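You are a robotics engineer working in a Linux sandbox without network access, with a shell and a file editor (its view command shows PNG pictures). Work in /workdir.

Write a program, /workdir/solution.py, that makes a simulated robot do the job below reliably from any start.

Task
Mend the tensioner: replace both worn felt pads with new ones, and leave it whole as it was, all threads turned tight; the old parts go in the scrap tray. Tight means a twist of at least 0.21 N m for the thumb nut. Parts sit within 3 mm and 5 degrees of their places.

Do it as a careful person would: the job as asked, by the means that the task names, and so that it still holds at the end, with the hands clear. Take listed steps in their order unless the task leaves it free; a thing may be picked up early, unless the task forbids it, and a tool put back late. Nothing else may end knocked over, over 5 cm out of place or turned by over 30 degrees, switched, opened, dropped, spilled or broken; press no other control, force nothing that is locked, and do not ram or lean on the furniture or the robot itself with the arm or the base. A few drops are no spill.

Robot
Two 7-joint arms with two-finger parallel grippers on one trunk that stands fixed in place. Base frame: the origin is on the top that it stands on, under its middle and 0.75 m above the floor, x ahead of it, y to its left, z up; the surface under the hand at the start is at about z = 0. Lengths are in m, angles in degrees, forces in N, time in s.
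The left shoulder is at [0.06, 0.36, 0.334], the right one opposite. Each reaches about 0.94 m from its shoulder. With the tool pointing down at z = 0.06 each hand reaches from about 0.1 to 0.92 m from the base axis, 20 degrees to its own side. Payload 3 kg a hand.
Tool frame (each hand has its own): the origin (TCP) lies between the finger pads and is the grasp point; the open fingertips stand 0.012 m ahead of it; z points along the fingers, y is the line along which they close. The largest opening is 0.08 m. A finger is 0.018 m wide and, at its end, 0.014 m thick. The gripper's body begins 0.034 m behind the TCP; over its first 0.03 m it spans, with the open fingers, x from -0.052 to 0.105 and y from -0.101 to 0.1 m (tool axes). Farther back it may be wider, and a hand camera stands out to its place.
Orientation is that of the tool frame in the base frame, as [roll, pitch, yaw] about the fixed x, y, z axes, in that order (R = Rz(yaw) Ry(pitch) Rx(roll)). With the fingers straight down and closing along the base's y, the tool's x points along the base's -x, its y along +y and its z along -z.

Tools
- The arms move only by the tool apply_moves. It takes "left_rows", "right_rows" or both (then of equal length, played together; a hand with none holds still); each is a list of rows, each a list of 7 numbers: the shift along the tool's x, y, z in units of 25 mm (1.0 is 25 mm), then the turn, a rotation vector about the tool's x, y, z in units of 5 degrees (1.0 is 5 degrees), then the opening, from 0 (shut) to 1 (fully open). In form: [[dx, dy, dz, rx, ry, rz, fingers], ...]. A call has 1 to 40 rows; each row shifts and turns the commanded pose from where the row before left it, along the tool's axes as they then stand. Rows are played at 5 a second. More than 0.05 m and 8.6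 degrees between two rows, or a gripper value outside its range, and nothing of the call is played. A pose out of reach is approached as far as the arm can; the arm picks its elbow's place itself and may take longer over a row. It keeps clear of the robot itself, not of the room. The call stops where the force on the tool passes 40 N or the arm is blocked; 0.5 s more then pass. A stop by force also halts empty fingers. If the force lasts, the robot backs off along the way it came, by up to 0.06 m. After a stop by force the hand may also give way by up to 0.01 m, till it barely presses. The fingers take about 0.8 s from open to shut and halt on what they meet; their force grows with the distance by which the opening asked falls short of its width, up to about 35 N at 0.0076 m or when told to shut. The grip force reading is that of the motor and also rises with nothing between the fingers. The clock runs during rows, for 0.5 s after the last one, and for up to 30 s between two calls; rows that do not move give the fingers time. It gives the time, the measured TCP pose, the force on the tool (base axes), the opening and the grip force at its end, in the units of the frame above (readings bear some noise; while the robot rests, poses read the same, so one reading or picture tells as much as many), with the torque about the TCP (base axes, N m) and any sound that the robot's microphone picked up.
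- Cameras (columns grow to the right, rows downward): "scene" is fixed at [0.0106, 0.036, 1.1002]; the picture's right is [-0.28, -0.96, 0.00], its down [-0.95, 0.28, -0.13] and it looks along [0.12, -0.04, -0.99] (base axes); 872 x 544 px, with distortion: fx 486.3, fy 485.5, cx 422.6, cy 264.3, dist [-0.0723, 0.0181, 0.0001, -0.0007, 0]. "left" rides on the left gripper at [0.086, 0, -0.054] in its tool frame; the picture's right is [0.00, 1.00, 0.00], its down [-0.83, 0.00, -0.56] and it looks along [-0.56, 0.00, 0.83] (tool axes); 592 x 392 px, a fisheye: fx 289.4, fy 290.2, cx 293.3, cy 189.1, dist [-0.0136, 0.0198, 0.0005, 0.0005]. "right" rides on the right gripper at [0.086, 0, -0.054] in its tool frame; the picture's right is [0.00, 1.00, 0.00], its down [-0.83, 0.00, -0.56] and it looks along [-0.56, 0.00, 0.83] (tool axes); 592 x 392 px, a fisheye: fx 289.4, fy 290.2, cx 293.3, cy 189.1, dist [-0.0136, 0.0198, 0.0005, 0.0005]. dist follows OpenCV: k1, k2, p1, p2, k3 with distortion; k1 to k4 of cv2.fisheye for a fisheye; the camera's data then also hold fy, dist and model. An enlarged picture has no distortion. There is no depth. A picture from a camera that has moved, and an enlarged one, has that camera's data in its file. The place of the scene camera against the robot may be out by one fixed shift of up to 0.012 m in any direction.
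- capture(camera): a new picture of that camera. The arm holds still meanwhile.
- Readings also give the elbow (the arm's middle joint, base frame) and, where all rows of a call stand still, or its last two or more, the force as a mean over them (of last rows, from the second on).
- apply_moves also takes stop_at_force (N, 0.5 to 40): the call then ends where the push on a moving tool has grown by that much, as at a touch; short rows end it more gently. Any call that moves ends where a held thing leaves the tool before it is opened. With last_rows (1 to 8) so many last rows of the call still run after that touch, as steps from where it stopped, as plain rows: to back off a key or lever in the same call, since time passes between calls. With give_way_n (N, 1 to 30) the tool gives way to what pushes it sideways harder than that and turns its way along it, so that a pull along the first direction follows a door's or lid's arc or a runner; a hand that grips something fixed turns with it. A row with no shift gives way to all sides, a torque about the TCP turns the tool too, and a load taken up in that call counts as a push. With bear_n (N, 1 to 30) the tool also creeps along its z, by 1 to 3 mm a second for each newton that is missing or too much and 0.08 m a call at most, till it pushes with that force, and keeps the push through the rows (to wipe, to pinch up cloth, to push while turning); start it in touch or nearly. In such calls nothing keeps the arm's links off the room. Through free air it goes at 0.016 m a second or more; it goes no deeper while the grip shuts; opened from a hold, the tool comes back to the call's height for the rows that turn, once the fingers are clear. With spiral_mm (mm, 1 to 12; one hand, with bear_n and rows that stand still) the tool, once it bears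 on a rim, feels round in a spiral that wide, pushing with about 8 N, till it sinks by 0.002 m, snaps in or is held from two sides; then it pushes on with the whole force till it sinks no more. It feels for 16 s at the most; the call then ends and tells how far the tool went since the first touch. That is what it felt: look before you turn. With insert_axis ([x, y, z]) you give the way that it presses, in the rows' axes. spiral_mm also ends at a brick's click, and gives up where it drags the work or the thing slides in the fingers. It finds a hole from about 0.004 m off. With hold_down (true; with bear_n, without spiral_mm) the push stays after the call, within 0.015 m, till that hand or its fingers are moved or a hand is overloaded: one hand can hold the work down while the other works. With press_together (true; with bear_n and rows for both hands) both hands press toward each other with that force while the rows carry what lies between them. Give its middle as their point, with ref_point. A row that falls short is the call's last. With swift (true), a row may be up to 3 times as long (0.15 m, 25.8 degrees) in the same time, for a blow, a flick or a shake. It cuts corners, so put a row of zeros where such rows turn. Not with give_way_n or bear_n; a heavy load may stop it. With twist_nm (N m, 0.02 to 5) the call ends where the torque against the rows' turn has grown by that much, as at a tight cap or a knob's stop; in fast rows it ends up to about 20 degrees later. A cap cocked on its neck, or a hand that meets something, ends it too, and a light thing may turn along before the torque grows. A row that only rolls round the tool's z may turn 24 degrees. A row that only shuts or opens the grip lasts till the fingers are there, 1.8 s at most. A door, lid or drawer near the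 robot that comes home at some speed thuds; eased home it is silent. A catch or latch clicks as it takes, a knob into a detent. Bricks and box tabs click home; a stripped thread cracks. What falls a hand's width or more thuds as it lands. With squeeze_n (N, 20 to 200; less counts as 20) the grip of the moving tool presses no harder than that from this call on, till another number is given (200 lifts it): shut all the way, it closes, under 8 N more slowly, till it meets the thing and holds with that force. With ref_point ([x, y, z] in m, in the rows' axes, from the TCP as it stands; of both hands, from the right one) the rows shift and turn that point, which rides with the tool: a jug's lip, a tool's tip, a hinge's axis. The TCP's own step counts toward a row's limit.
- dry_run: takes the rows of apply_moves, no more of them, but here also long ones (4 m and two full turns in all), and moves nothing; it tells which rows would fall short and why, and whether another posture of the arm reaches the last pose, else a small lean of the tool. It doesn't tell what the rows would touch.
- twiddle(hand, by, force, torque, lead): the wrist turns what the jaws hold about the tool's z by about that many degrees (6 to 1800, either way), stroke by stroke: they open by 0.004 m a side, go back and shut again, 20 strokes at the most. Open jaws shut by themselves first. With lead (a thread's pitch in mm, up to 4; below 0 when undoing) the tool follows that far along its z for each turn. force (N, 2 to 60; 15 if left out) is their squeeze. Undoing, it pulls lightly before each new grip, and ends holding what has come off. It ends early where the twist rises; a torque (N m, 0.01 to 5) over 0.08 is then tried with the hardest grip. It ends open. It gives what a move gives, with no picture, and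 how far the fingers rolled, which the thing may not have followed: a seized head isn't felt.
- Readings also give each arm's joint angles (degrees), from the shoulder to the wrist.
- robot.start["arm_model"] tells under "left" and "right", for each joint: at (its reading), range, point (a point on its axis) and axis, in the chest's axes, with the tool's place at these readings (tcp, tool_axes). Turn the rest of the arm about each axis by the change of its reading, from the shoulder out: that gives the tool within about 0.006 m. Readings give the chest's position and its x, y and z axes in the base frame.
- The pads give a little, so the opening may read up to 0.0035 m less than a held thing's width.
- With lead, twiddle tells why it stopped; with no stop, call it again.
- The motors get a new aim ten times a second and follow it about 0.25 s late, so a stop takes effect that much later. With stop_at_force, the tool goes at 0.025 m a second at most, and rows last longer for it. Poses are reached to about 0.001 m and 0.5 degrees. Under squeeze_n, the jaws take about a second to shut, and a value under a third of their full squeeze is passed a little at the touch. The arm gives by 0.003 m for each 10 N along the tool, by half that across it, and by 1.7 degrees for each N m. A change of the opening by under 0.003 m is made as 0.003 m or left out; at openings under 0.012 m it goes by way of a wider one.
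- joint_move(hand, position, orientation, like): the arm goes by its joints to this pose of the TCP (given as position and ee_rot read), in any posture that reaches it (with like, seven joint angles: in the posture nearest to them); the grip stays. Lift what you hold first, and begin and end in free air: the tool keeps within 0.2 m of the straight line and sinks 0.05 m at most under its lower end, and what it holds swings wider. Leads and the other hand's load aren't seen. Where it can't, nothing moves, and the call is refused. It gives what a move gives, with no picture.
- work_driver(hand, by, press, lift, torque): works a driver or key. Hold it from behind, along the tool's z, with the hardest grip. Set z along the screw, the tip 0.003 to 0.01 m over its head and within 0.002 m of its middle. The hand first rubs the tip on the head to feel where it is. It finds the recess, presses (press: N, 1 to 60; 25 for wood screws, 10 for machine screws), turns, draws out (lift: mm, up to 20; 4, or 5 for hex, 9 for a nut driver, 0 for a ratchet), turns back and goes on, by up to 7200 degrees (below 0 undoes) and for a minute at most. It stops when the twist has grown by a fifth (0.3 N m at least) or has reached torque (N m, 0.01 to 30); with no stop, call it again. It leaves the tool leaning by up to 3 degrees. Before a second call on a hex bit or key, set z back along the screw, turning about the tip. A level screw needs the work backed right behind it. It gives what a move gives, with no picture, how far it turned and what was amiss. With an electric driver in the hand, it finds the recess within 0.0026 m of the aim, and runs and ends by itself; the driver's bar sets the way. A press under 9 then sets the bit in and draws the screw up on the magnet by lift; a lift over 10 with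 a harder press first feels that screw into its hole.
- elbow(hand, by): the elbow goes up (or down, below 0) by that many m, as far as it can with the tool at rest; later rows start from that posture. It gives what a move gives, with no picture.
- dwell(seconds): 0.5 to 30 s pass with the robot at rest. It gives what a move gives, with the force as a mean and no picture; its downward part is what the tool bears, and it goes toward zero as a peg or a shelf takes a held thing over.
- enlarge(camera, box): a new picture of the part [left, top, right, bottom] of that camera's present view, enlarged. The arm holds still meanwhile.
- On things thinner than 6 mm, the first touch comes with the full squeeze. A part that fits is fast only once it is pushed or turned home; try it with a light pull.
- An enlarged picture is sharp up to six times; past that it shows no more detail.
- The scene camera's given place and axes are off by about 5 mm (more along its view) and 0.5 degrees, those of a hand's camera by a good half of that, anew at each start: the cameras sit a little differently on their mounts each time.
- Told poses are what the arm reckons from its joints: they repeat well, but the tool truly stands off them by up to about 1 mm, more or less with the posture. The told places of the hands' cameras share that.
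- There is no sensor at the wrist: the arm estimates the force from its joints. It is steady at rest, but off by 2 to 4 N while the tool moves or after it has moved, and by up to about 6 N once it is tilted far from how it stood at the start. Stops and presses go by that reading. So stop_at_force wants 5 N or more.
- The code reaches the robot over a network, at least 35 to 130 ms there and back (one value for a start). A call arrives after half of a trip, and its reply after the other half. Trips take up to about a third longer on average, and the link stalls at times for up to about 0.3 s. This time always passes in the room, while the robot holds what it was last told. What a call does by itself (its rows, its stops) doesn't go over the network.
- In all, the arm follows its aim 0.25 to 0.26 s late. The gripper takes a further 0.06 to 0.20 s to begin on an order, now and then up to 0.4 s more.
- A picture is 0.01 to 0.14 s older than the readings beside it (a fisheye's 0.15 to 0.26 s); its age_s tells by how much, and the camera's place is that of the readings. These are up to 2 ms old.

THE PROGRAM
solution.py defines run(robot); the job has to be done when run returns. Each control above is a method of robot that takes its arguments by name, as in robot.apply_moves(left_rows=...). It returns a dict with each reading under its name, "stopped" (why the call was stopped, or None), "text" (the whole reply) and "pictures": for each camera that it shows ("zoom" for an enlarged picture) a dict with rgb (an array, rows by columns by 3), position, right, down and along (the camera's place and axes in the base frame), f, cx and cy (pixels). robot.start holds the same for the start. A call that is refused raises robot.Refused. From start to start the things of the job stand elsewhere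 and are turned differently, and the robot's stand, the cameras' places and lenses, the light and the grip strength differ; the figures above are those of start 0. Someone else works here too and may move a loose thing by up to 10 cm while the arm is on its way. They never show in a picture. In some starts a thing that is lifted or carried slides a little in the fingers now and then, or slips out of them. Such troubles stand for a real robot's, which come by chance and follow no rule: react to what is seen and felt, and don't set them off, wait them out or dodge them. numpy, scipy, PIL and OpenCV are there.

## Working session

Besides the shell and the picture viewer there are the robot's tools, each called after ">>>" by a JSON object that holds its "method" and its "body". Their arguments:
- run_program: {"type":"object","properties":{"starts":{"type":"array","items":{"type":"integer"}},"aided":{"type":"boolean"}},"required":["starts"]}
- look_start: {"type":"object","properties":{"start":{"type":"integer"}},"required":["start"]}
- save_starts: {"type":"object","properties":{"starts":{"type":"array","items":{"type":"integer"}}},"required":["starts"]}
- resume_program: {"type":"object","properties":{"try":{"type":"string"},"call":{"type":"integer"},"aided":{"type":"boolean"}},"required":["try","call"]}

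Start 0 reads:
t: 0.0
left_position: [0.5385, 0.4012, 0.2748]
left_ee_rot: [-180.0, 0.0, -180.0]
left_contact_force: [0.0, 0.0, 0.0]
left_moment: [0.0, 0.0, 0.0]
left_opening: 0.08
left_finger_force: 0.1
left_joint angles: [-3.9, -7.4, -1.0, 136.1, -0.2, 51.3, -4.8]
left_elbow: [0.101, 0.3641, 0.6579]
right_position: [0.6341, -0.1604, 0.3535]
right_ee_rot: [180.0, 0.0, -180.0]
right_contact_force: [0.0, 0.0, 0.0]
right_moment: [0.0, 0.0, 0.0]
right_opening: 0.08
right_finger_force: 0.0
right_joint angles: [14.4, 9.5, 5.1, 103.1, -0.9, 67.3, 19.8]
right_elbow: [0.187, -0.3201, 0.6321]
chest position: [0.0, -0.0001, 0.3339]
chest axes: [[1.0, 0.0, 0.0], [0.0, 1.0, 0.0], [0.0, 0.0, 1.0]]
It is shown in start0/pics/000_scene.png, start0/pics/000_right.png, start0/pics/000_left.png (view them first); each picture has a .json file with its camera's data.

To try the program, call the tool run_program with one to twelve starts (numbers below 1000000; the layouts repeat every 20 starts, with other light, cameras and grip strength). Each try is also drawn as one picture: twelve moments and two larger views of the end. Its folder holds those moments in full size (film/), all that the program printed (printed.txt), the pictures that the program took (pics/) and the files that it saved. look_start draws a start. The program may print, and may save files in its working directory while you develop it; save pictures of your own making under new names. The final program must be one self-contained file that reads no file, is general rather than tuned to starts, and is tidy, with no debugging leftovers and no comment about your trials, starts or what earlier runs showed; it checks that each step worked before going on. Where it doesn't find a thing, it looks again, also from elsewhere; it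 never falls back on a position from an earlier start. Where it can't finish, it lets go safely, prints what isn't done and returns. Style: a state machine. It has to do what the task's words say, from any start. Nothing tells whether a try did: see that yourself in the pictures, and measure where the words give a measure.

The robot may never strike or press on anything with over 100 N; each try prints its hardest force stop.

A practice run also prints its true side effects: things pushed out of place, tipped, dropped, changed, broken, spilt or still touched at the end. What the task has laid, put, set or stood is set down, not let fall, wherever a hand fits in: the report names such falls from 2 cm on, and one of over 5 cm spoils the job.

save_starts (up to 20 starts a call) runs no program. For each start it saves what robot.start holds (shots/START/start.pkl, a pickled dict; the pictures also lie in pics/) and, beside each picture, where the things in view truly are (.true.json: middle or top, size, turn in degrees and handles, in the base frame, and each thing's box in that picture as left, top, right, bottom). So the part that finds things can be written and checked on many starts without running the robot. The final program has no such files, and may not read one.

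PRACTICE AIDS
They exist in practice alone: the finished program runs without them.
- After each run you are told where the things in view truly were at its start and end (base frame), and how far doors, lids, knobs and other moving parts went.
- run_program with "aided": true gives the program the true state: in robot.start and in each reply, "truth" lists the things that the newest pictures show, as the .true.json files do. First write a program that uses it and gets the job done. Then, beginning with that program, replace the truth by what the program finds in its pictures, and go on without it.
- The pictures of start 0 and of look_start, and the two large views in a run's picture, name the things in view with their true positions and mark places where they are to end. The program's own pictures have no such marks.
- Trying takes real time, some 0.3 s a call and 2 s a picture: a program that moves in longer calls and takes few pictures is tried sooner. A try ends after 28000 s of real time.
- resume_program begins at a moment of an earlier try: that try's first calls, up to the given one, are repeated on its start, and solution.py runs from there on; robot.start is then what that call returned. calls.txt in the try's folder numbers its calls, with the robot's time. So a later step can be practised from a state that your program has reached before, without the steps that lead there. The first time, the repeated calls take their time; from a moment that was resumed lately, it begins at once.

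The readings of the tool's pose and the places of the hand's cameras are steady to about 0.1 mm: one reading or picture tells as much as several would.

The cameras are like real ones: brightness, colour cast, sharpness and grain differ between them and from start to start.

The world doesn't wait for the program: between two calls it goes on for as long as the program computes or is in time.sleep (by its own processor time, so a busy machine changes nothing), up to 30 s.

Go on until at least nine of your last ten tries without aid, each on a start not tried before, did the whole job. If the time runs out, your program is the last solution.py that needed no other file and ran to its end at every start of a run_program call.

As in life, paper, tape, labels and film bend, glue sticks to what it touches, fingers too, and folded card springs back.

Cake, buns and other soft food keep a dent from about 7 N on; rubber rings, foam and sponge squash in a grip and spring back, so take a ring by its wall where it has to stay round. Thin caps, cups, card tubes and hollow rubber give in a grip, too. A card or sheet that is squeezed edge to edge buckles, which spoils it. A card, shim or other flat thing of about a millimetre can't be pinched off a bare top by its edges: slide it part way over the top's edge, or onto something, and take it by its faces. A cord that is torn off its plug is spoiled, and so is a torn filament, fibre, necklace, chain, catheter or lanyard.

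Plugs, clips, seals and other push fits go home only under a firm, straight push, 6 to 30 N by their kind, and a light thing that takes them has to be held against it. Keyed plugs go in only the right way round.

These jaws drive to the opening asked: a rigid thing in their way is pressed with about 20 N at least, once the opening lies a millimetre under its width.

```bash
cd /workdir; ls -laR . | head -50; for f in start0/pics/*.json; do echo $f; cat $f; echo; done; nproc; free -g; python3 -c "import cv2, numpy, scipy; print(cv2.__version__, numpy.__version__, scipy.__version__)"
```

```text
.:
total 16
drwxr-xr-x  4 agent agent 4096 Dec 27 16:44 .
drwxr-xr-x 22 root  root  4096 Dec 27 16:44 ..
drwxr-xr-x  2 agent agent 4096 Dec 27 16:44 pics
drwxr-xr-x  3 agent agent 4096 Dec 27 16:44 start0

./pics:
total 8
drwxr-xr-x 2 agent agent 4096 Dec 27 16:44 .
drwxr-xr-x 4 agent agent 4096 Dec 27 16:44 ..

./start0:
total 12
drwxr-xr-x 3 agent agent 4096 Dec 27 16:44 .
drwxr-xr-x 4 agent agent 4096 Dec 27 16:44 ..
drwxr-xr-x 2 agent agent 4096 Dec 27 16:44 pics

./start0/pics:
total 1216
drwxr-xr-x 2 agent agent   4096 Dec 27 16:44 .
drwxr-xr-x 3 agent agent   4096 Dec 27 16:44 ..
-rw-r--r-- 1 agent agent    268 Jan  1  1970 000_left.json
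-rw-r--r-- 1 agent agent 316292 Jan  1  1970 000_left.png
-rw-r--r-- 1 agent agent    272 Jan  1  1970 000_right.json
-rw-r--r-- 1 agent agent 303903 Jan  1  1970 000_right.png
-rw-r--r-- 1 agent agent    276 Jan  1  1970 000_scene.json
-rw-r--r-- 1 agent agent 597813 Jan  1  1970 000_scene.png
start0/pics/000_left.json
{"position": [0.4518, 0.4021, 0.3298], "right": [0.0, 1.0, 0.0008], "down": [0.8262, -0.0005, 0.5634], "along": [0.5634, 0.0007, -0.8262], "f": 289.4, "cx": 293.3, "cy": 189.1, "fy": 290.2, "dist": [-0.0136, 0.0198, 0.0005, 0.0005], "model": "fisheye", "age_s": 0.196}
start0/pics/000_right.json
{"position": [0.5475, -0.1602, 0.4075], "right": [-0.0009, 1.0, 0.0004], "down": [0.8259, 0.0005, 0.5638], "along": [0.5638, 0.0008, -0.8259], "f": 289.4, "cx": 293.3, "cy": 189.1, "fy": 290.2, "dist": [-0.0136, 0.0198, 0.0005, 0.0005], "model": "fisheye", "age_s": 0.192}
start0/pics/000_scene.json
{"position": [0.0106, 0.036, 1.1002], "right": [-0.2784, -0.9605, 0.0], "down": [-0.9528, 0.2761, -0.1265], "along": [0.1215, -0.0352, -0.992], "f": 486.3, "cx": 422.6, "cy": 264.3, "fy": 485.5, "dist": [-0.0723, 0.0181, 0.0001, -0.0007, 0], "model": "radial", "age_s": 0.063}
2
               total        used        free      shared  buff/cache   available
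Mem:               3           0           3           0           0           3
Swap:              0           0           0
4.12.0 2.3.5 1.16.1
```

View /workdir/start0/pics/000_scene.png

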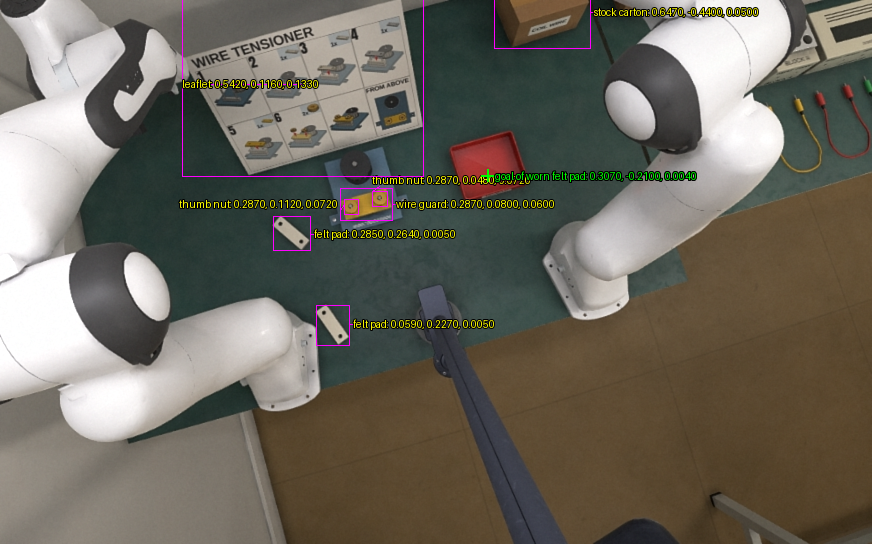

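View /workdir/start0/pics/000_right.png

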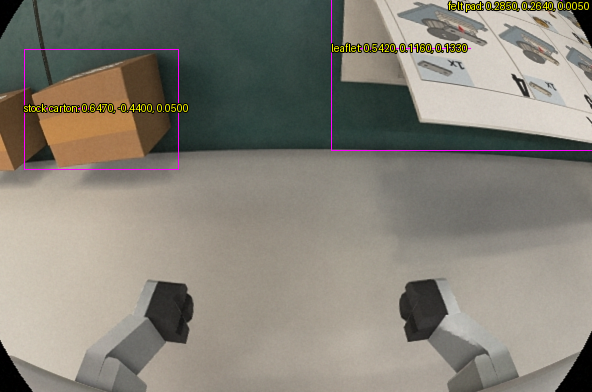

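View /workdir/start0/pics/000_left.png

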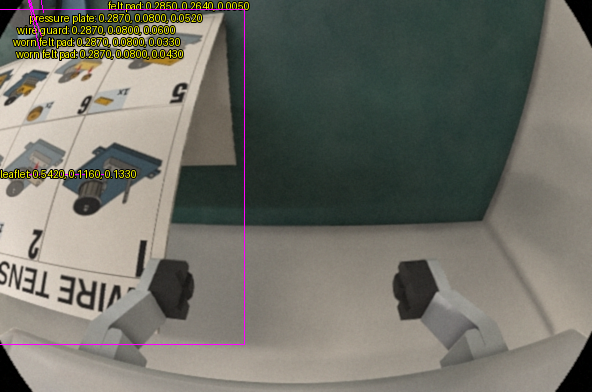

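>>> {"method": "save_starts", "body": {"starts": [0,1,2,3,4,5,6,7,8,9,10,11,12,13,14,15,16,17,18,19]}}

```text
shots/0: start.pkl, pics/000_scene.true.json, pics/000_right.true.json, pics/000_left.true.json
shots/1: start.pkl, pics/000_scene.true.json, pics/000_right.true.json, pics/000_left.true.json
shots/2: start.pkl, pics/000_scene.true.json, pics/000_right.true.json, pics/000_left.true.json
shots/3: start.pkl, pics/000_scene.true.json, pics/000_right.true.json, pics/000_left.true.json
shots/4: start.pkl, pics/000_scene.true.json, pics/000_right.true.json, pics/000_left.true.json
shots/5: start.pkl, pics/000_scene.true.json, pics/000_right.true.json, pics/000_left.true.json
shots/6: start.pkl, pics/000_scene.true.json, pics/000_right.true.json, pics/000_left.true.json
shots/7: start.pkl, pics/000_scene.true.json, pics/000_right.true.json, pics/000_left.true.json
shots/8: start.pkl, pics/000_scene.true.json, pics/000_right.true.json, pics/000_left.true.json
shots/9: start.pkl, pics/000_scene.true.json, pics/000_right.true.json, pics/000_left.true.json
shots/10: start.pkl, pics/000_scene.true.json, pics/000_right.true.json, pics/000_left.true.json
shots/11: start.pkl, pics/000_scene.true.json, pics/000_right.true.json, pics/000_left.true.json
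shots/12: start.pkl, pics/000_scene.true.json, pics/000_right.true.json, pics/000_left.true.json
shots/13: start.pkl, pics/000_scene.true.json, pics/000_right.true.json, pics/000_left.true.json
shots/14: start.pkl, pics/000_scene.true.json, pics/000_right.true.json, pics/000_left.true.json
shots/15: start.pkl, pics/000_scene.true.json, pics/000_right.true.json, pics/000_left.true.json
shots/16: start.pkl, pics/000_scene.true.json, pics/000_right.true.json, pics/000_left.true.json
shots/17: start.pkl, pics/000_scene.true.json, pics/000_right.true.json, pics/000_left.true.json
shots/18: start.pkl, pics/000_scene.true.json, pics/000_right.true.json, pics/000_left.true.json
shots/19: start.pkl, pics/000_scene.true.json, pics/000_right.true.json, pics/000_left.true.json
```

>>> {"method": "look_start", "body": {"start": 1}}

```text
t: 0.0
left_position: [0.6523, 0.2021, 0.2916]
left_ee_rot: [-180.0, 0.1, 180.0]
left_contact_force: [0.0, 0.0, 0.0]
left_moment: [0.0, 0.0, 0.0]
left_opening: 0.08
left_finger_force: 0.0
left_joint angles: [9.5, 13.2, 5.8, 107.4, -1.5, 59.4, 16.0]
left_elbow: [0.209, 0.3269, 0.6231]
right_position: [0.574, -0.314, 0.3355]
right_ee_rot: [180.0, 0.0, -180.0]
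right_contact_force: [0.0, 0.0, 0.0]
right_moment: [0.0, 0.0, 0.0]
right_opening: 0.08
right_finger_force: 0.1
right_joint angles: [1.8, -5.4, 3.2, 124.4, 0.3, 61.0, 4.8]
right_elbow: [0.1121, -0.354, 0.656]
chest position: [0.0001, -0.0001, 0.3338]
chest axes: [[1.0, 0.0, 0.0], [0.0, 1.0, 0.0], [0.0, 0.0, 1.0]]
head pan, tilt: [-14.6, 67.1]
pictures: runs/002_start1/pics/000_scene.png, runs/002_start1/pics/000_right.png, runs/002_start1/pics/000_left.png
```

```bash
cd /workdir; ls -R shots/0 runs; cat shots/0/pics/000_scene.true.json; echo; cat shots/0/pics/000_left.true.json; echo; python3 -c "
import pickle
s=pickle.load(open('shots/0/start.pkl','rb'))
for k,v in s.items():
    if k=='pictures':
        for c,p in v.items():
            print(c,{kk:(vv if kk!='rgb' else vv.shape) for kk,vv in p.items()})
    else: print(k,':',v)
"
```

```text
runs:
002_start1

runs/002_start1:
pics

runs/002_start1/pics:
000_left.json
000_left.png
000_right.json
000_right.png
000_scene.json
000_scene.png

shots/0:
pics
start.pkl

shots/0/pics:
000_left.json
000_left.png
000_left.true.json
000_right.json
000_right.png
000_right.true.json
000_scene.json
000_scene.png
000_scene.true.json
{"time_s": 0.0, "things": [{"name": "felt pad", "centre": [0.059, 0.227, 0.005], "size": [0.088, 0.028, 0.01], "yaw": -160.0, "tilt": 0, "foot_top_z": [0.0, 0.01], "box": [316, 305, 349, 345]}, {"name": "felt pad", "centre": [0.285, 0.264, 0.005], "size": [0.088, 0.028, 0.01], "yaw": -146.0, "tilt": 0, "foot_top_z": [0.0, 0.01], "box": [273, 216, 310, 250]}, {"name": "pressure plate", "centre": [0.287, 0.08, 0.052], "size": [0.094, 0.036, 0.008], "yaw": -90.0, "tilt": 0, "foot_top_z": [0.048, 0.056]}, {"name": "wire guard", "centre": [0.287, 0.08, 0.06], "size": [0.102, 0.044, 0.008], "yaw": -90.0, "tilt":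 0, "foot_top_z": [0.056, 0.064], "box": [340, 188, 392, 220]}, {"name": "thumb nut", "centre": [0.287, 0.112, 0.072], "size": [0.03, 0.03, 0.016], "yaw": -90.0, "tilt": 0, "foot_top_z": [0.064, 0.08], "box": [344, 199, 358, 214]}, {"name": "thumb nut", "centre": [0.287, 0.048, 0.072], "size": [0.03, 0.03, 0.016], "yaw": -90.0, "tilt": 0, "foot_top_z": [0.064, 0.08], "box": [372, 191, 387, 206]}, {"name": "worn felt pad", "centre": [0.287, 0.08, 0.033], "size": [0.088, 0.028, 0.01], "yaw": -90.0, "tilt": 0, "foot_top_z": [0.028, 0.038]}, {"name": "worn felt pad", "centre": [0.287, 0.08, 0.043], "size": [0.088, 0.028, 0.01], "yaw": -90.0, "tilt": 0, "foot_top_z": [0.038, 0.048]}, {"name": "scrap tray", "top": [0.307, -0.21, 0.004], "size": [0.144, 0.124], "yaw": -90.0}, {"name": "leaflet", "centre": [0.542, 0.116, 0.133], "size": [0.42, 0.193, 0.265], "yaw": -90.0, "tilt": 0, "foot_top_z": [0.0, 0.265], "box": [182, -2, 423, 176]}, {"name": "stock carton", "centre": [0.647, -0.44, 0.05], "size": [0.17, 0.12, 0.1], "yaw": -87.0, "tilt": 0, "foot_top_z": [0.0, 0.1], "box": [494, -29, 590, 48]}]}
{"time_s": 0.0, "things": [{"name": "felt pad", "centre": [0.059, 0.227, 0.005], "size": [0.088, 0.028, 0.01], "yaw": -160.0, "tilt": 0, "foot_top_z": [0.0, 0.01]}, {"name": "felt pad", "centre": [0.285, 0.264, 0.005], "size": [0.088, 0.028, 0.01], "yaw": -146.0, "tilt": 0, "foot_top_z": [0.0, 0.01], "box": [108, -140, 215, -59]}, {"name": "pressure plate", "centre": [0.287, 0.08, 0.052], "size": [0.094, 0.036, 0.008], "yaw": -90.0, "tilt": 0, "foot_top_z": [0.048, 0.056], "box": [29, -91, 57, -61]}, {"name": "wire guard", "centre": [0.287, 0.08, 0.06], "size": [0.102, 0.044, 0.008], "yaw": -90.0, "tilt": 0, "foot_top_z": [0.056, 0.064], "box": [17, -90, 55, -54]}, {"name": "thumb nut",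 "centre": [0.287, 0.112, 0.072], "size": [0.03, 0.03, 0.016], "yaw": -90.0, "tilt": 0, "foot_top_z": [0.064, 0.08]}, {"name": "thumb nut", "centre": [0.287, 0.048, 0.072], "size": [0.03, 0.03, 0.016], "yaw": -90.0, "tilt": 0, "foot_top_z": [0.064, 0.08]}, {"name": "worn felt pad", "centre": [0.287, 0.08, 0.033], "size": [0.088, 0.028, 0.01], "yaw": -90.0, "tilt": 0, "foot_top_z": [0.028, 0.038], "box": [13, -97, 70, -46]}, {"name": "worn felt pad", "centre": [0.287, 0.08, 0.043], "size": [0.088, 0.028, 0.01], "yaw": -90.0, "tilt": 0, "foot_top_z": [0.038, 0.048], "box": [16, -93, 62, -52]}, {"name": "scrap tray", "top": [0.307, -0.21, 0.004], "size": [0.144, 0.124], "yaw": -90.0}, {"name": "leaflet", "centre": [0.542, 0.116, 0.133], "size": [0.42, 0.193, 0.265], "yaw": -90.0, "tilt": 0, "foot_top_z": [0.0, 0.265], "box": [-33, 9, 244, 344]}, {"name": "stock carton", "centre": [0.647, -0.44, 0.05], "size": [0.17, 0.12, 0.1], "yaw": -87.0, "tilt": 0, "foot_top_z": [0.0, 0.1]}]}
stopped : None
text : t: 0.0
left_position: [0.5385, 0.4012, 0.2748]
left_ee_rot: [-180.0, 0.0, -180.0]
left_contact_force: [0.0, 0.0, 0.0]
left_moment: [0.0, 0.0, 0.0]
left_opening: 0.08
left_finger_force: 0.1
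left_joint angles: [-3.9, -7.4, -1.0, 136.1, -0.2, 51.3, -4.8]
left_elbow: [0.101, 0.3641, 0.6579]
right_position: [0.6341, -0.1604, 0.3535]
right_ee_rot: [180.0, 0.0, -180.0]
right_contact_force: [0.0, 0.0, 0.0]
right_moment: [0.0, 0.0, 0.0]
right_opening: 0.08
right_finger_force: 0.0
right_joint angles: [14.4, 9.5, 5.1, 103.1, -0.9, 67.3, 19.8]
right_elbow: [0.187, -0.3201, 0.6321]
chest position: [0.0, -0.0001, 0.3339]
chest axes: [[1.0, 0.0, 0.0], [0.0, 1.0, 0.0], [0.0, 0.0, 1.0]]
t : 0.0
left_position : [0.5385, 0.4012, 0.2748]
left_ee_rot : [-180.0, 0.0, -180.0]
left_contact_force : [0.0, 0.0, 0.0]
left_moment : [0.0, 0.0, 0.0]
left_opening : 0.08
left_finger_force : 0.1
left_joint angles : [-3.9, -7.4, -1.0, 136.1, -0.2, 51.3, -4.8]
left_elbow : [0.101, 0.3641, 0.6579]
right_position : [0.6341, -0.1604, 0.3535]
right_ee_rot : [180.0, 0.0, -180.0]
right_contact_force : [0.0, 0.0, 0.0]
right_moment : [0.0, 0.0, 0.0]
right_opening : 0.08
right_finger_force : 0.0
right_joint angles : [14.4, 9.5, 5.1, 103.1, -0.9, 67.3, 19.8]
right_elbow : [0.187, -0.3201, 0.6321]
chest position : [0.0, -0.0001, 0.3339]
chest axes : [[1.0, 0.0, 0.0], [0.0, 1.0, 0.0], [0.0, 0.0, 1.0]]
scene {'position': array([0.0106, 0.036 , 1.1002]), 'right': array([-0.2784, -0.9605,  0.    ]), 'down': array([-0.9528,  0.2761, -0.1265]), 'along': array([ 0.1215, -0.0352, -0.992 ]), 'f': 486.3, 'cx': 422.6, 'cy': 264.3, 'fy': 485.5, 'dist': array([-0.0723,  0.0181,  0.0001, -0.0007,  0.    ]), 'model': 'radial', 'age_s': 0.063, 'rgb': (544, 872, 3)}
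right {'position': array([ 0.5475, -0.1602,  0.4075]), 'right': array([-9.e-04,  1.e+00,  4.e-04]), 'down': array([8.259e-01, 5.000e-04, 5.638e-01]), 'along': array([ 5.638e-01,  8.000e-04, -8.259e-01]), 'f': 289.4, 'cx': 293.3, 'cy': 189.1, 'fy': 290.2, 'dist': array([-0.0136,  0.0198,  0.0005,  0.0005]), 'model': 'fisheye', 'age_s': 0.192, 'rgb': (392, 592, 3)}
left {'position': array([0.4518, 0.4021, 0.3298]), 'right': array([0.e+00, 1.e+00, 8.e-04]), 'down': array([ 8.262e-01, -5.000e-04,  5.634e-01]), 'along': array([ 5.634e-01,  7.000e-04, -8.262e-01]), 'f': 289.4, 'cx': 293.3, 'cy': 189.1, 'fy': 290.2, 'dist': array([-0.0136,  0.0198,  0.0005,  0.0005]), 'model': 'fisheye', 'age_s': 0.196, 'rgb': (392, 592, 3)}
arm_model : {'left': {'at': [-3.89, -7.38, -1.02, 136.13, -0.18, 51.26, -4.82], 'range': [[-164.0, 164.0], [-99.0, 99.0], [-164.0, 164.0], [6.0, 174.0], [-164.0, 164.0], [-33.0, 179.0], [-209.0, 119.0]], 'point': [[0.06, 0.36, 0.0], [0.06, 0.36, 0.0], [0.0195, 0.3572, 0.3134], [0.101, 0.3643, 0.324], [0.4509, 0.3939, 0.148], [0.4509, 0.3939, 0.148], [0.5385, 0.4012, 0.041]], 'axis': [[0.0, 0.0, -1.0], [-0.0678, 0.9977, 0.0], [0.1282, 0.0087, -0.9917], [-0.0855, 0.9963, -0.0023], [-0.7772, -0.0652, 0.6259], [-0.0836, 0.9965, 0.0001], [0.0002, -0.0001, 1.0]], 'slides': [False, False, False, False, False, False, False], 'tcp': [0.5385, 0.4012, -0.059], 'tool_axes': [[-1.0, 0.0004, 0.0002], [0.0004, 1.0, 0.0001], [-0.0002, 0.0001, -1.0]]}, 'right': {'at': [14.4, 9.55, 5.11, 103.13, -0.93, 67.33, 19.75], 'range': [[-164.0, 164.0], [-99.0, 99.0], [-164.0, 164.0], [6.0, 174.0], [-164.0, 164.0], [-33.0, 179.0], [-209.0, 119.0]], 'point': [[0.06, -0.36, 0.0], [0.06, -0.36, 0.0], [0.1108, -0.347, 0.3117], [0.1874, -0.3197, 0.298], [0.5512, -0.1902, 0.2264], [0.5512,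 -0.1902, 0.2264], [0.6341, -0.1604, 0.1194]], 'axis': [[0.0, 0.0, 1.0], [-0.2486, 0.9686, 0.0], [0.1607, 0.0412, 0.9861], [-0.3328, 0.9429, 0.0148], [0.8684, 0.3125, -0.3849], [-0.3387, 0.9409, -0.0002], [0.0006, 0.0, -1.0]], 'slides': [False, False, False, False, False, False, False], 'tcp': [0.6342, -0.1604, 0.0194], 'tool_axes': [[-1.0, -0.0008, -0.0006], [-0.0008, 1.0, 0.0], [0.0006, 0.0, -1.0]]}}
```

View /workdir/runs/002_start1/pics/000_scene.png

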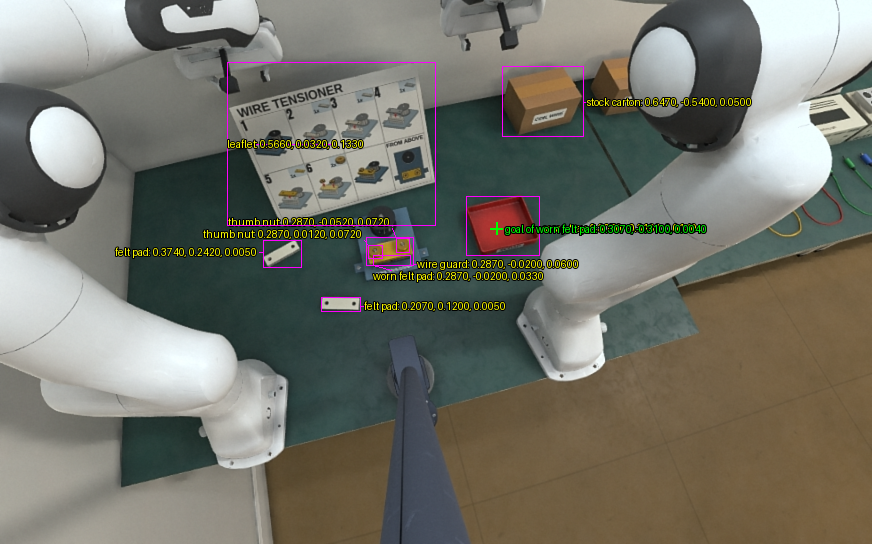

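```bash
cd /workdir; python3 -c "
import json,pickle
for s in range(20):
    t=json.load(open(f'shots/{s}/pics/000_scene.true.json'))
    st=pickle.load(open(f'shots/{s}/start.pkl','rb'))
    print(s, 'L',st['left_position'],'R',st['right_position'], 'cam',st['pictures']['scene']['position'], st['pictures']['scene']['f'], st['pictures']['left']['f'], st['pictures']['scene']['rgb'].shape, st['pictures']['left']['rgb'].shape)
    for th in t['things']:
        if th['name'] in ('worn felt pad',) : continue
        print('    ',th['name'],th.get('centre',th.get('top')),th['size'],th['yaw'])
" | head -130
python3 -c "
import cv2,numpy as np
for k in range(2):
  ims=[cv2.resize(cv2.imread(f'shots/{s}/pics/000_scene.png'),(654,408),interpolation=cv2.INTER_AREA) for s in range(k*9+2,k*9+11)]
  for i,im in enumerate(ims): cv2.putText(im,str(k*9+2+i),(10,30),0,1,(0,255,255),2)
  cv2.imwrite(f'pics/mont{k}.png',np.vstack([np.hstack(ims[i*3:i*3+3]) for i in range(3)]))
"
```

```text
0 L [0.5385, 0.4012, 0.2748] R [0.6341, -0.1604, 0.3535] cam [0.0106 0.036  1.1002] 486.3 289.4 (544, 872, 3) (392, 592, 3)
     felt pad [0.059, 0.227, 0.005] [0.088, 0.028, 0.01] -160.0
     felt pad [0.285, 0.264, 0.005] [0.088, 0.028, 0.01] -146.0
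     pressure plate [0.287, 0.08, 0.052] [0.094, 0.036, 0.008] -90.0
     wire guard [0.287, 0.08, 0.06] [0.102, 0.044, 0.008] -90.0
     thumb nut [0.287, 0.112, 0.072] [0.03, 0.03, 0.016] -90.0
     thumb nut [0.287, 0.048, 0.072] [0.03, 0.03, 0.016] -90.0
     scrap tray [0.307, -0.21, 0.004] [0.144, 0.124] -90.0
     leaflet [0.542, 0.116, 0.133] [0.42, 0.193, 0.265] -90.0
     stock carton [0.647, -0.44, 0.05] [0.17, 0.12, 0.1] -87.0
1 L [0.6523, 0.2021, 0.2916] R [0.574, -0.314, 0.3355] cam [-0.098  -0.0162  0.8746] 383.4 289.4 (544, 872, 3) (392, 592, 3)
     felt pad [0.374, 0.242, 0.005] [0.088, 0.028, 0.01] 108.0
     felt pad [0.207, 0.12, 0.005] [0.088, 0.028, 0.01] -106.0
     pressure plate [0.287, -0.02, 0.052] [0.094, 0.036, 0.008] -90.0
     wire guard [0.287, -0.02, 0.06] [0.102, 0.044, 0.008] -90.0
     thumb nut [0.287, 0.012, 0.072] [0.03, 0.03, 0.016] -90.0
     thumb nut [0.287, -0.052, 0.072] [0.03, 0.03, 0.016] -90.0
     scrap tray [0.307, -0.31, 0.004] [0.144, 0.124] -90.0
     leaflet [0.566, 0.032, 0.133] [0.42, 0.193, 0.265] -87.0
     stock carton [0.647, -0.54, 0.05] [0.17, 0.12, 0.1] -87.0
     scrap tray [0.307, -0.31, 0.014] [0.15, 0.13, 0.028] -90.0
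2 L [0.5289, 0.4053, 0.3331] R [0.5548, -0.0769, 0.2757] cam [-0.015 -0.016  1.055] 577.3 289.4 (544, 872, 3) (392, 592, 3)
     felt pad [0.188, 0.248, 0.005] [0.088, 0.028, 0.01] -31.0
     felt pad [0.382, 0.24, 0.005] [0.088, 0.028, 0.01] 130.0
     pressure plate [0.287, 0.08, 0.052] [0.094, 0.036, 0.008] -90.0
     wire guard [0.287, 0.08, 0.06] [0.102, 0.044, 0.008] -90.0
     thumb nut [0.287, 0.112, 0.072] [0.03, 0.03, 0.016] -90.0
     thumb nut [0.287, 0.048, 0.072] [0.03, 0.03, 0.016] -90.0
     scrap tray [0.307, -0.21, 0.004] [0.144, 0.124] -90.0
     leaflet [0.54, 0.002, 0.133] [0.42, 0.193, 0.265] -88.0
     scrap tray [0.307, -0.21, 0.014] [0.15, 0.13, 0.028] -90.0
     stock carton [0.647, -0.44, 0.05] [0.17, 0.12, 0.1] -87.0
3 L [0.5243, 0.0961, 0.3414] R [0.6229, -0.2816, 0.2783] cam [ 0.0394 -0.1264  1.0388] 700.0 289.4 (544, 872, 3) (392, 592, 3)
     felt pad [0.119, 0.167, 0.005] [0.088, 0.028, 0.01] -85.0
     felt pad [0.403, 0.153, 0.005] [0.088, 0.028, 0.01] -73.0
     wire guard [0.287, -0.02, 0.06] [0.102, 0.044, 0.008] -90.0
     thumb nut [0.287, 0.012, 0.072] [0.03, 0.03, 0.016] -90.0
     thumb nut [0.287, -0.052, 0.072] [0.03, 0.03, 0.016] -90.0
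     scrap tray [0.307, -0.31, 0.004] [0.144, 0.124] -90.0
     leaflet [0.589, -0.108, 0.133] [0.42, 0.193, 0.265] -80.0
     stock carton [0.647, -0.54, 0.05] [0.17, 0.12, 0.1] -87.0
     scrap tray [0.307, -0.31, 0.014] [0.15, 0.13, 0.028] -90.0
4 L [0.46, 0.4348, 0.3649] R [0.5146, -0.0116, 0.2979] cam [-0.0064 -0.0573  1.0652] 489.9 289.4 (544, 872, 3) (392, 592, 3)
     felt pad [0.093, 0.159, 0.005] [0.088, 0.028, 0.01] -30.0
     felt pad [0.304, 0.292, 0.005] [0.088, 0.028, 0.01] -30.0
     pressure plate [0.237, 0.13, 0.052] [0.094, 0.036, 0.008] -90.0
     wire guard [0.237, 0.13, 0.06] [0.102, 0.044, 0.008] -90.0
     thumb nut [0.237, 0.162, 0.072] [0.03, 0.03, 0.016] -90.0
     thumb nut [0.237, 0.098, 0.072] [0.03, 0.03, 0.016] -90.0
     scrap tray [0.257, -0.16, 0.004] [0.144, 0.124] -90.0
     leaflet [0.533, 0.029, 0.133] [0.42, 0.193, 0.265] -84.0
     scrap tray [0.257, -0.16, 0.014] [0.15, 0.13, 0.028] -90.0
5 L [0.5972, 0.195, 0.3809] R [0.6148, -0.2691, 0.3782] cam [0.0363 0.1418 1.0533] 411.4 289.4 (544, 872, 3) (392, 592, 3)
     felt pad [0.12, 0.102, 0.005] [0.088, 0.028, 0.01] 104.0
     felt pad [0.292, 0.202, 0.005] [0.088, 0.028, 0.01] 26.0
     pressure plate [0.287, 0.03, 0.052] [0.094, 0.036, 0.008] -90.0
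     wire guard [0.287, 0.03, 0.06] [0.102, 0.044, 0.008] -90.0
     thumb nut [0.287, 0.062, 0.072] [0.03, 0.03, 0.016] -90.0
     thumb nut [0.287, -0.002, 0.072] [0.03, 0.03, 0.016] -90.0
     scrap tray [0.307, -0.26, 0.004] [0.144, 0.124] -90.0
     leaflet [0.537, -0.1, 0.133] [0.42, 0.193, 0.265] -103.0
     stock carton [0.647, -0.49, 0.05] [0.17, 0.12, 0.1] -87.0
6 L [0.4096, 0.533, 0.2848] R [0.5566, 0.0551, 0.3475] cam [-0.0353  0.1145  0.9744] 621.8 289.4 (544, 872, 3) (392, 592, 3)
     felt pad [0.383, 0.369, 0.005] [0.088, 0.028, 0.01] -66.0
     felt pad [0.163, 0.22, 0.005] [0.088, 0.028, 0.01] 10.0
     pressure plate [0.287, 0.18, 0.052] [0.094, 0.036, 0.008] -90.0
     wire guard [0.287, 0.18, 0.06] [0.102, 0.044, 0.008] -90.0
     thumb nut [0.287, 0.212, 0.072] [0.03, 0.03, 0.016] -90.0
     thumb nut [0.287, 0.148, 0.072] [0.03, 0.03, 0.016] -90.0
     scrap tray [0.307, -0.11, 0.004] [0.144, 0.124] -90.0
     leaflet [0.56, 0.287, 0.133] [0.42, 0.193, 0.265] -91.0
7 L [0.5798, 0.3752, 0.2959] R [0.4807, -0.0626, 0.3669] cam [-0.973  -1.0581  0.5937] 700.0 289.4 (544, 872, 3) (392, 592, 3)
     felt pad [0.122, 0.163, 0.005] [0.088, 0.028, 0.01] 136.0
     felt pad [0.304, 0.252, 0.005] [0.088, 0.028, 0.01] -143.0
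     pressure plate [0.237, 0.08, 0.052] [0.094, 0.036, 0.008] -90.0
     wire guard [0.237, 0.08, 0.06] [0.102, 0.044, 0.008] -90.0
     thumb nut [0.237, 0.112, 0.072] [0.03, 0.03, 0.016] -90.0
     thumb nut [0.237, 0.048, 0.072] [0.03, 0.03, 0.016] -90.0
     scrap tray [0.257, -0.21, 0.004] [0.144, 0.124] -90.0
     leaflet [0.499, 0.137, 0.133] [0.42, 0.193, 0.265] -91.0
     scrap tray [0.257, -0.21, 0.014] [0.15, 0.13, 0.028] -90.0
8 L [0.463, 0.3809, 0.2942] R [0.5749, -0.0795, 0.2894] cam [0.11   0.1365 0.9925] 700.0 289.4 (544, 872, 3) (392, 592, 3)
     felt pad [0.361, 0.269, 0.005] [0.088, 0.028, 0.01] 63.0
     felt pad [0.152, 0.062, 0.005] [0.088, 0.028, 0.01] -168.0
     pressure plate [0.287, 0.08, 0.052] [0.094, 0.036, 0.008] -90.0
     wire guard [0.287, 0.08, 0.06] [0.102, 0.044, 0.008] -90.0
     thumb nut [0.287, 0.112, 0.072] [0.03, 0.03, 0.016] -90.0
     thumb nut [0.287, 0.048, 0.072] [0.03, 0.03, 0.016] -90.0
     scrap tray [0.307, -0.21, 0.004] [0.144, 0.124] -90.0
     leaflet [0.612, 0.174, 0.133] [0.42, 0.193, 0.265] -85.0
     scrap tray [0.307, -0.21, 0.014] [0.15, 0.13, 0.028] -90.0
     stock carton [0.647, -0.44, 0.05] [0.17, 0.12, 0.1] -87.0
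9 L [0.6257, 0.2832, 0.2956] R [0.6579, -0.19, 0.3155] cam [ 0.0993 -0.1576  1.0086] 548.8 289.4 (544, 872, 3) (392, 592, 3)
     felt pad [0.358, 0.208, 0.005] [0.088, 0.028, 0.01] 172.0
     felt pad [0.152, 0.034, 0.005] [0.088, 0.028, 0.01] -11.0
     wire guard [0.287, 0.03, 0.06] [0.102, 0.044, 0.008] -90.0
     thumb nut [0.287, 0.062, 0.072] [0.03, 0.03, 0.016] -90.0
     thumb nut [0.287, -0.002, 0.072] [0.03, 0.03, 0.016] -90.0
     scrap tray [0.307, -0.26, 0.004] [0.144, 0.124] -90.0
     leaflet [0.588, -0.033, 0.133] [0.42, 0.193, 0.265] -80.0
     stock carton [0.647, -0.49, 0.05] [0.17, 0.12, 0.1] -87.0
10 L [0.5441, 0.1802, 0.3353] R [0.6364, -0.2605, 0.3368] cam [ 0.028  -0.7275  0.7039] 615.4 289.4 (544, 872, 3) (392, 592, 3)
     felt pad [0.225, 0.305, 0.005] [0.088, 0.028, 0.01] 159.0
     felt pad [0.353, 0.158, 0.005] [0.088, 0.028, 0.01] 137.0
     pressure plate [0.287, -0.02, 0.052] [0.094, 0.036, 0.008] -90.0
     wire guard [0.287, -0.02, 0.06] [0.102, 0.044, 0.008] -90.0
     thumb nut [0.287, 0.012, 0.072] [0.03, 0.03, 0.016] -90.0
     thumb nut [0.287, -0.052, 0.072] [0.03, 0.03, 0.016] -90.0
     scrap tray [0.307, -0.31, 0.004] [0.144, 0.124] -90.0
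     leaflet [0.572, -0.073, 0.133] [0.42, 0.193, 0.265] -92.0
     stock carton [0.647, -0.54, 0.05] [0.17, 0.12, 0.1] -87.0
11 L [0.4772, 0.3174, 0.3519] R [0.5575, -0.1641, 0.3808] cam [ 0.1103 -0.0105  1.0387] 548.3 289.4 (544, 872, 3) (392, 592, 3)
     felt pad [0.164, 0.147, 0.005] [0.088, 0.028, 0.01] -100.0
     felt pad [0.336, 0.305, 0.005] [0.088, 0.028, 0.01] -125.0
     wire guard [0.287, 0.08, 0.06] [0.102, 0.044, 0.008] -90.0
     thumb nut [0.287, 0.112, 0.072] [0.03, 0.03, 0.016] -90.0
     thumb nut [0.287, 0.048, 0.072] [0.03, 0.03, 0.016] -90.0
     scrap tray [0.307, -0.21, 0.004] [0.144, 0.124] -90.0
     leaflet [0.585, 0.17, 0.133] [0.42, 0.193, 0.265] -77.0
     stock carton [0.647, -0.44, 0.05] [0.17, 0.12, 0.1] -87.0
12 L [0.5067, 0.4035, 0.3372] R [0.6775, -0.1728, 0.3146] cam [-0.015   0.053   1.0029] 509.3 289.4 (544, 872, 3) (392, 592, 3)
     felt pad [0.22, 0.254, 0.005] [0.088, 0.028, 0.01] -135.0
     felt pad [0.134, 0.112, 0.005] [0.088, 0.028, 0.01] 145.0
     pressure plate [0.287, 0.08, 0.052] [0.094, 0.036, 0.008] -90.0
     wire guard [0.287, 0.08, 0.06] [0.102, 0.044, 0.008] -90.0
     thumb nut [0.287, 0.112, 0.072] [0.03, 0.03, 0.016] -90.0
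     thumb nut [0.287, 0.048, 0.072] [0.03, 0.03, 0.016] -90.0
     scrap tray [0.307, -0.21, 0.004] [0.144, 0.124] -90.0
     leaflet [0.579, 0.1, 0.133] [0.42, 0.193, 0.265] -87.0
     stock carton [0.647, -0.44, 0.05] [0.17, 0.12, 0.1] -87.0
```

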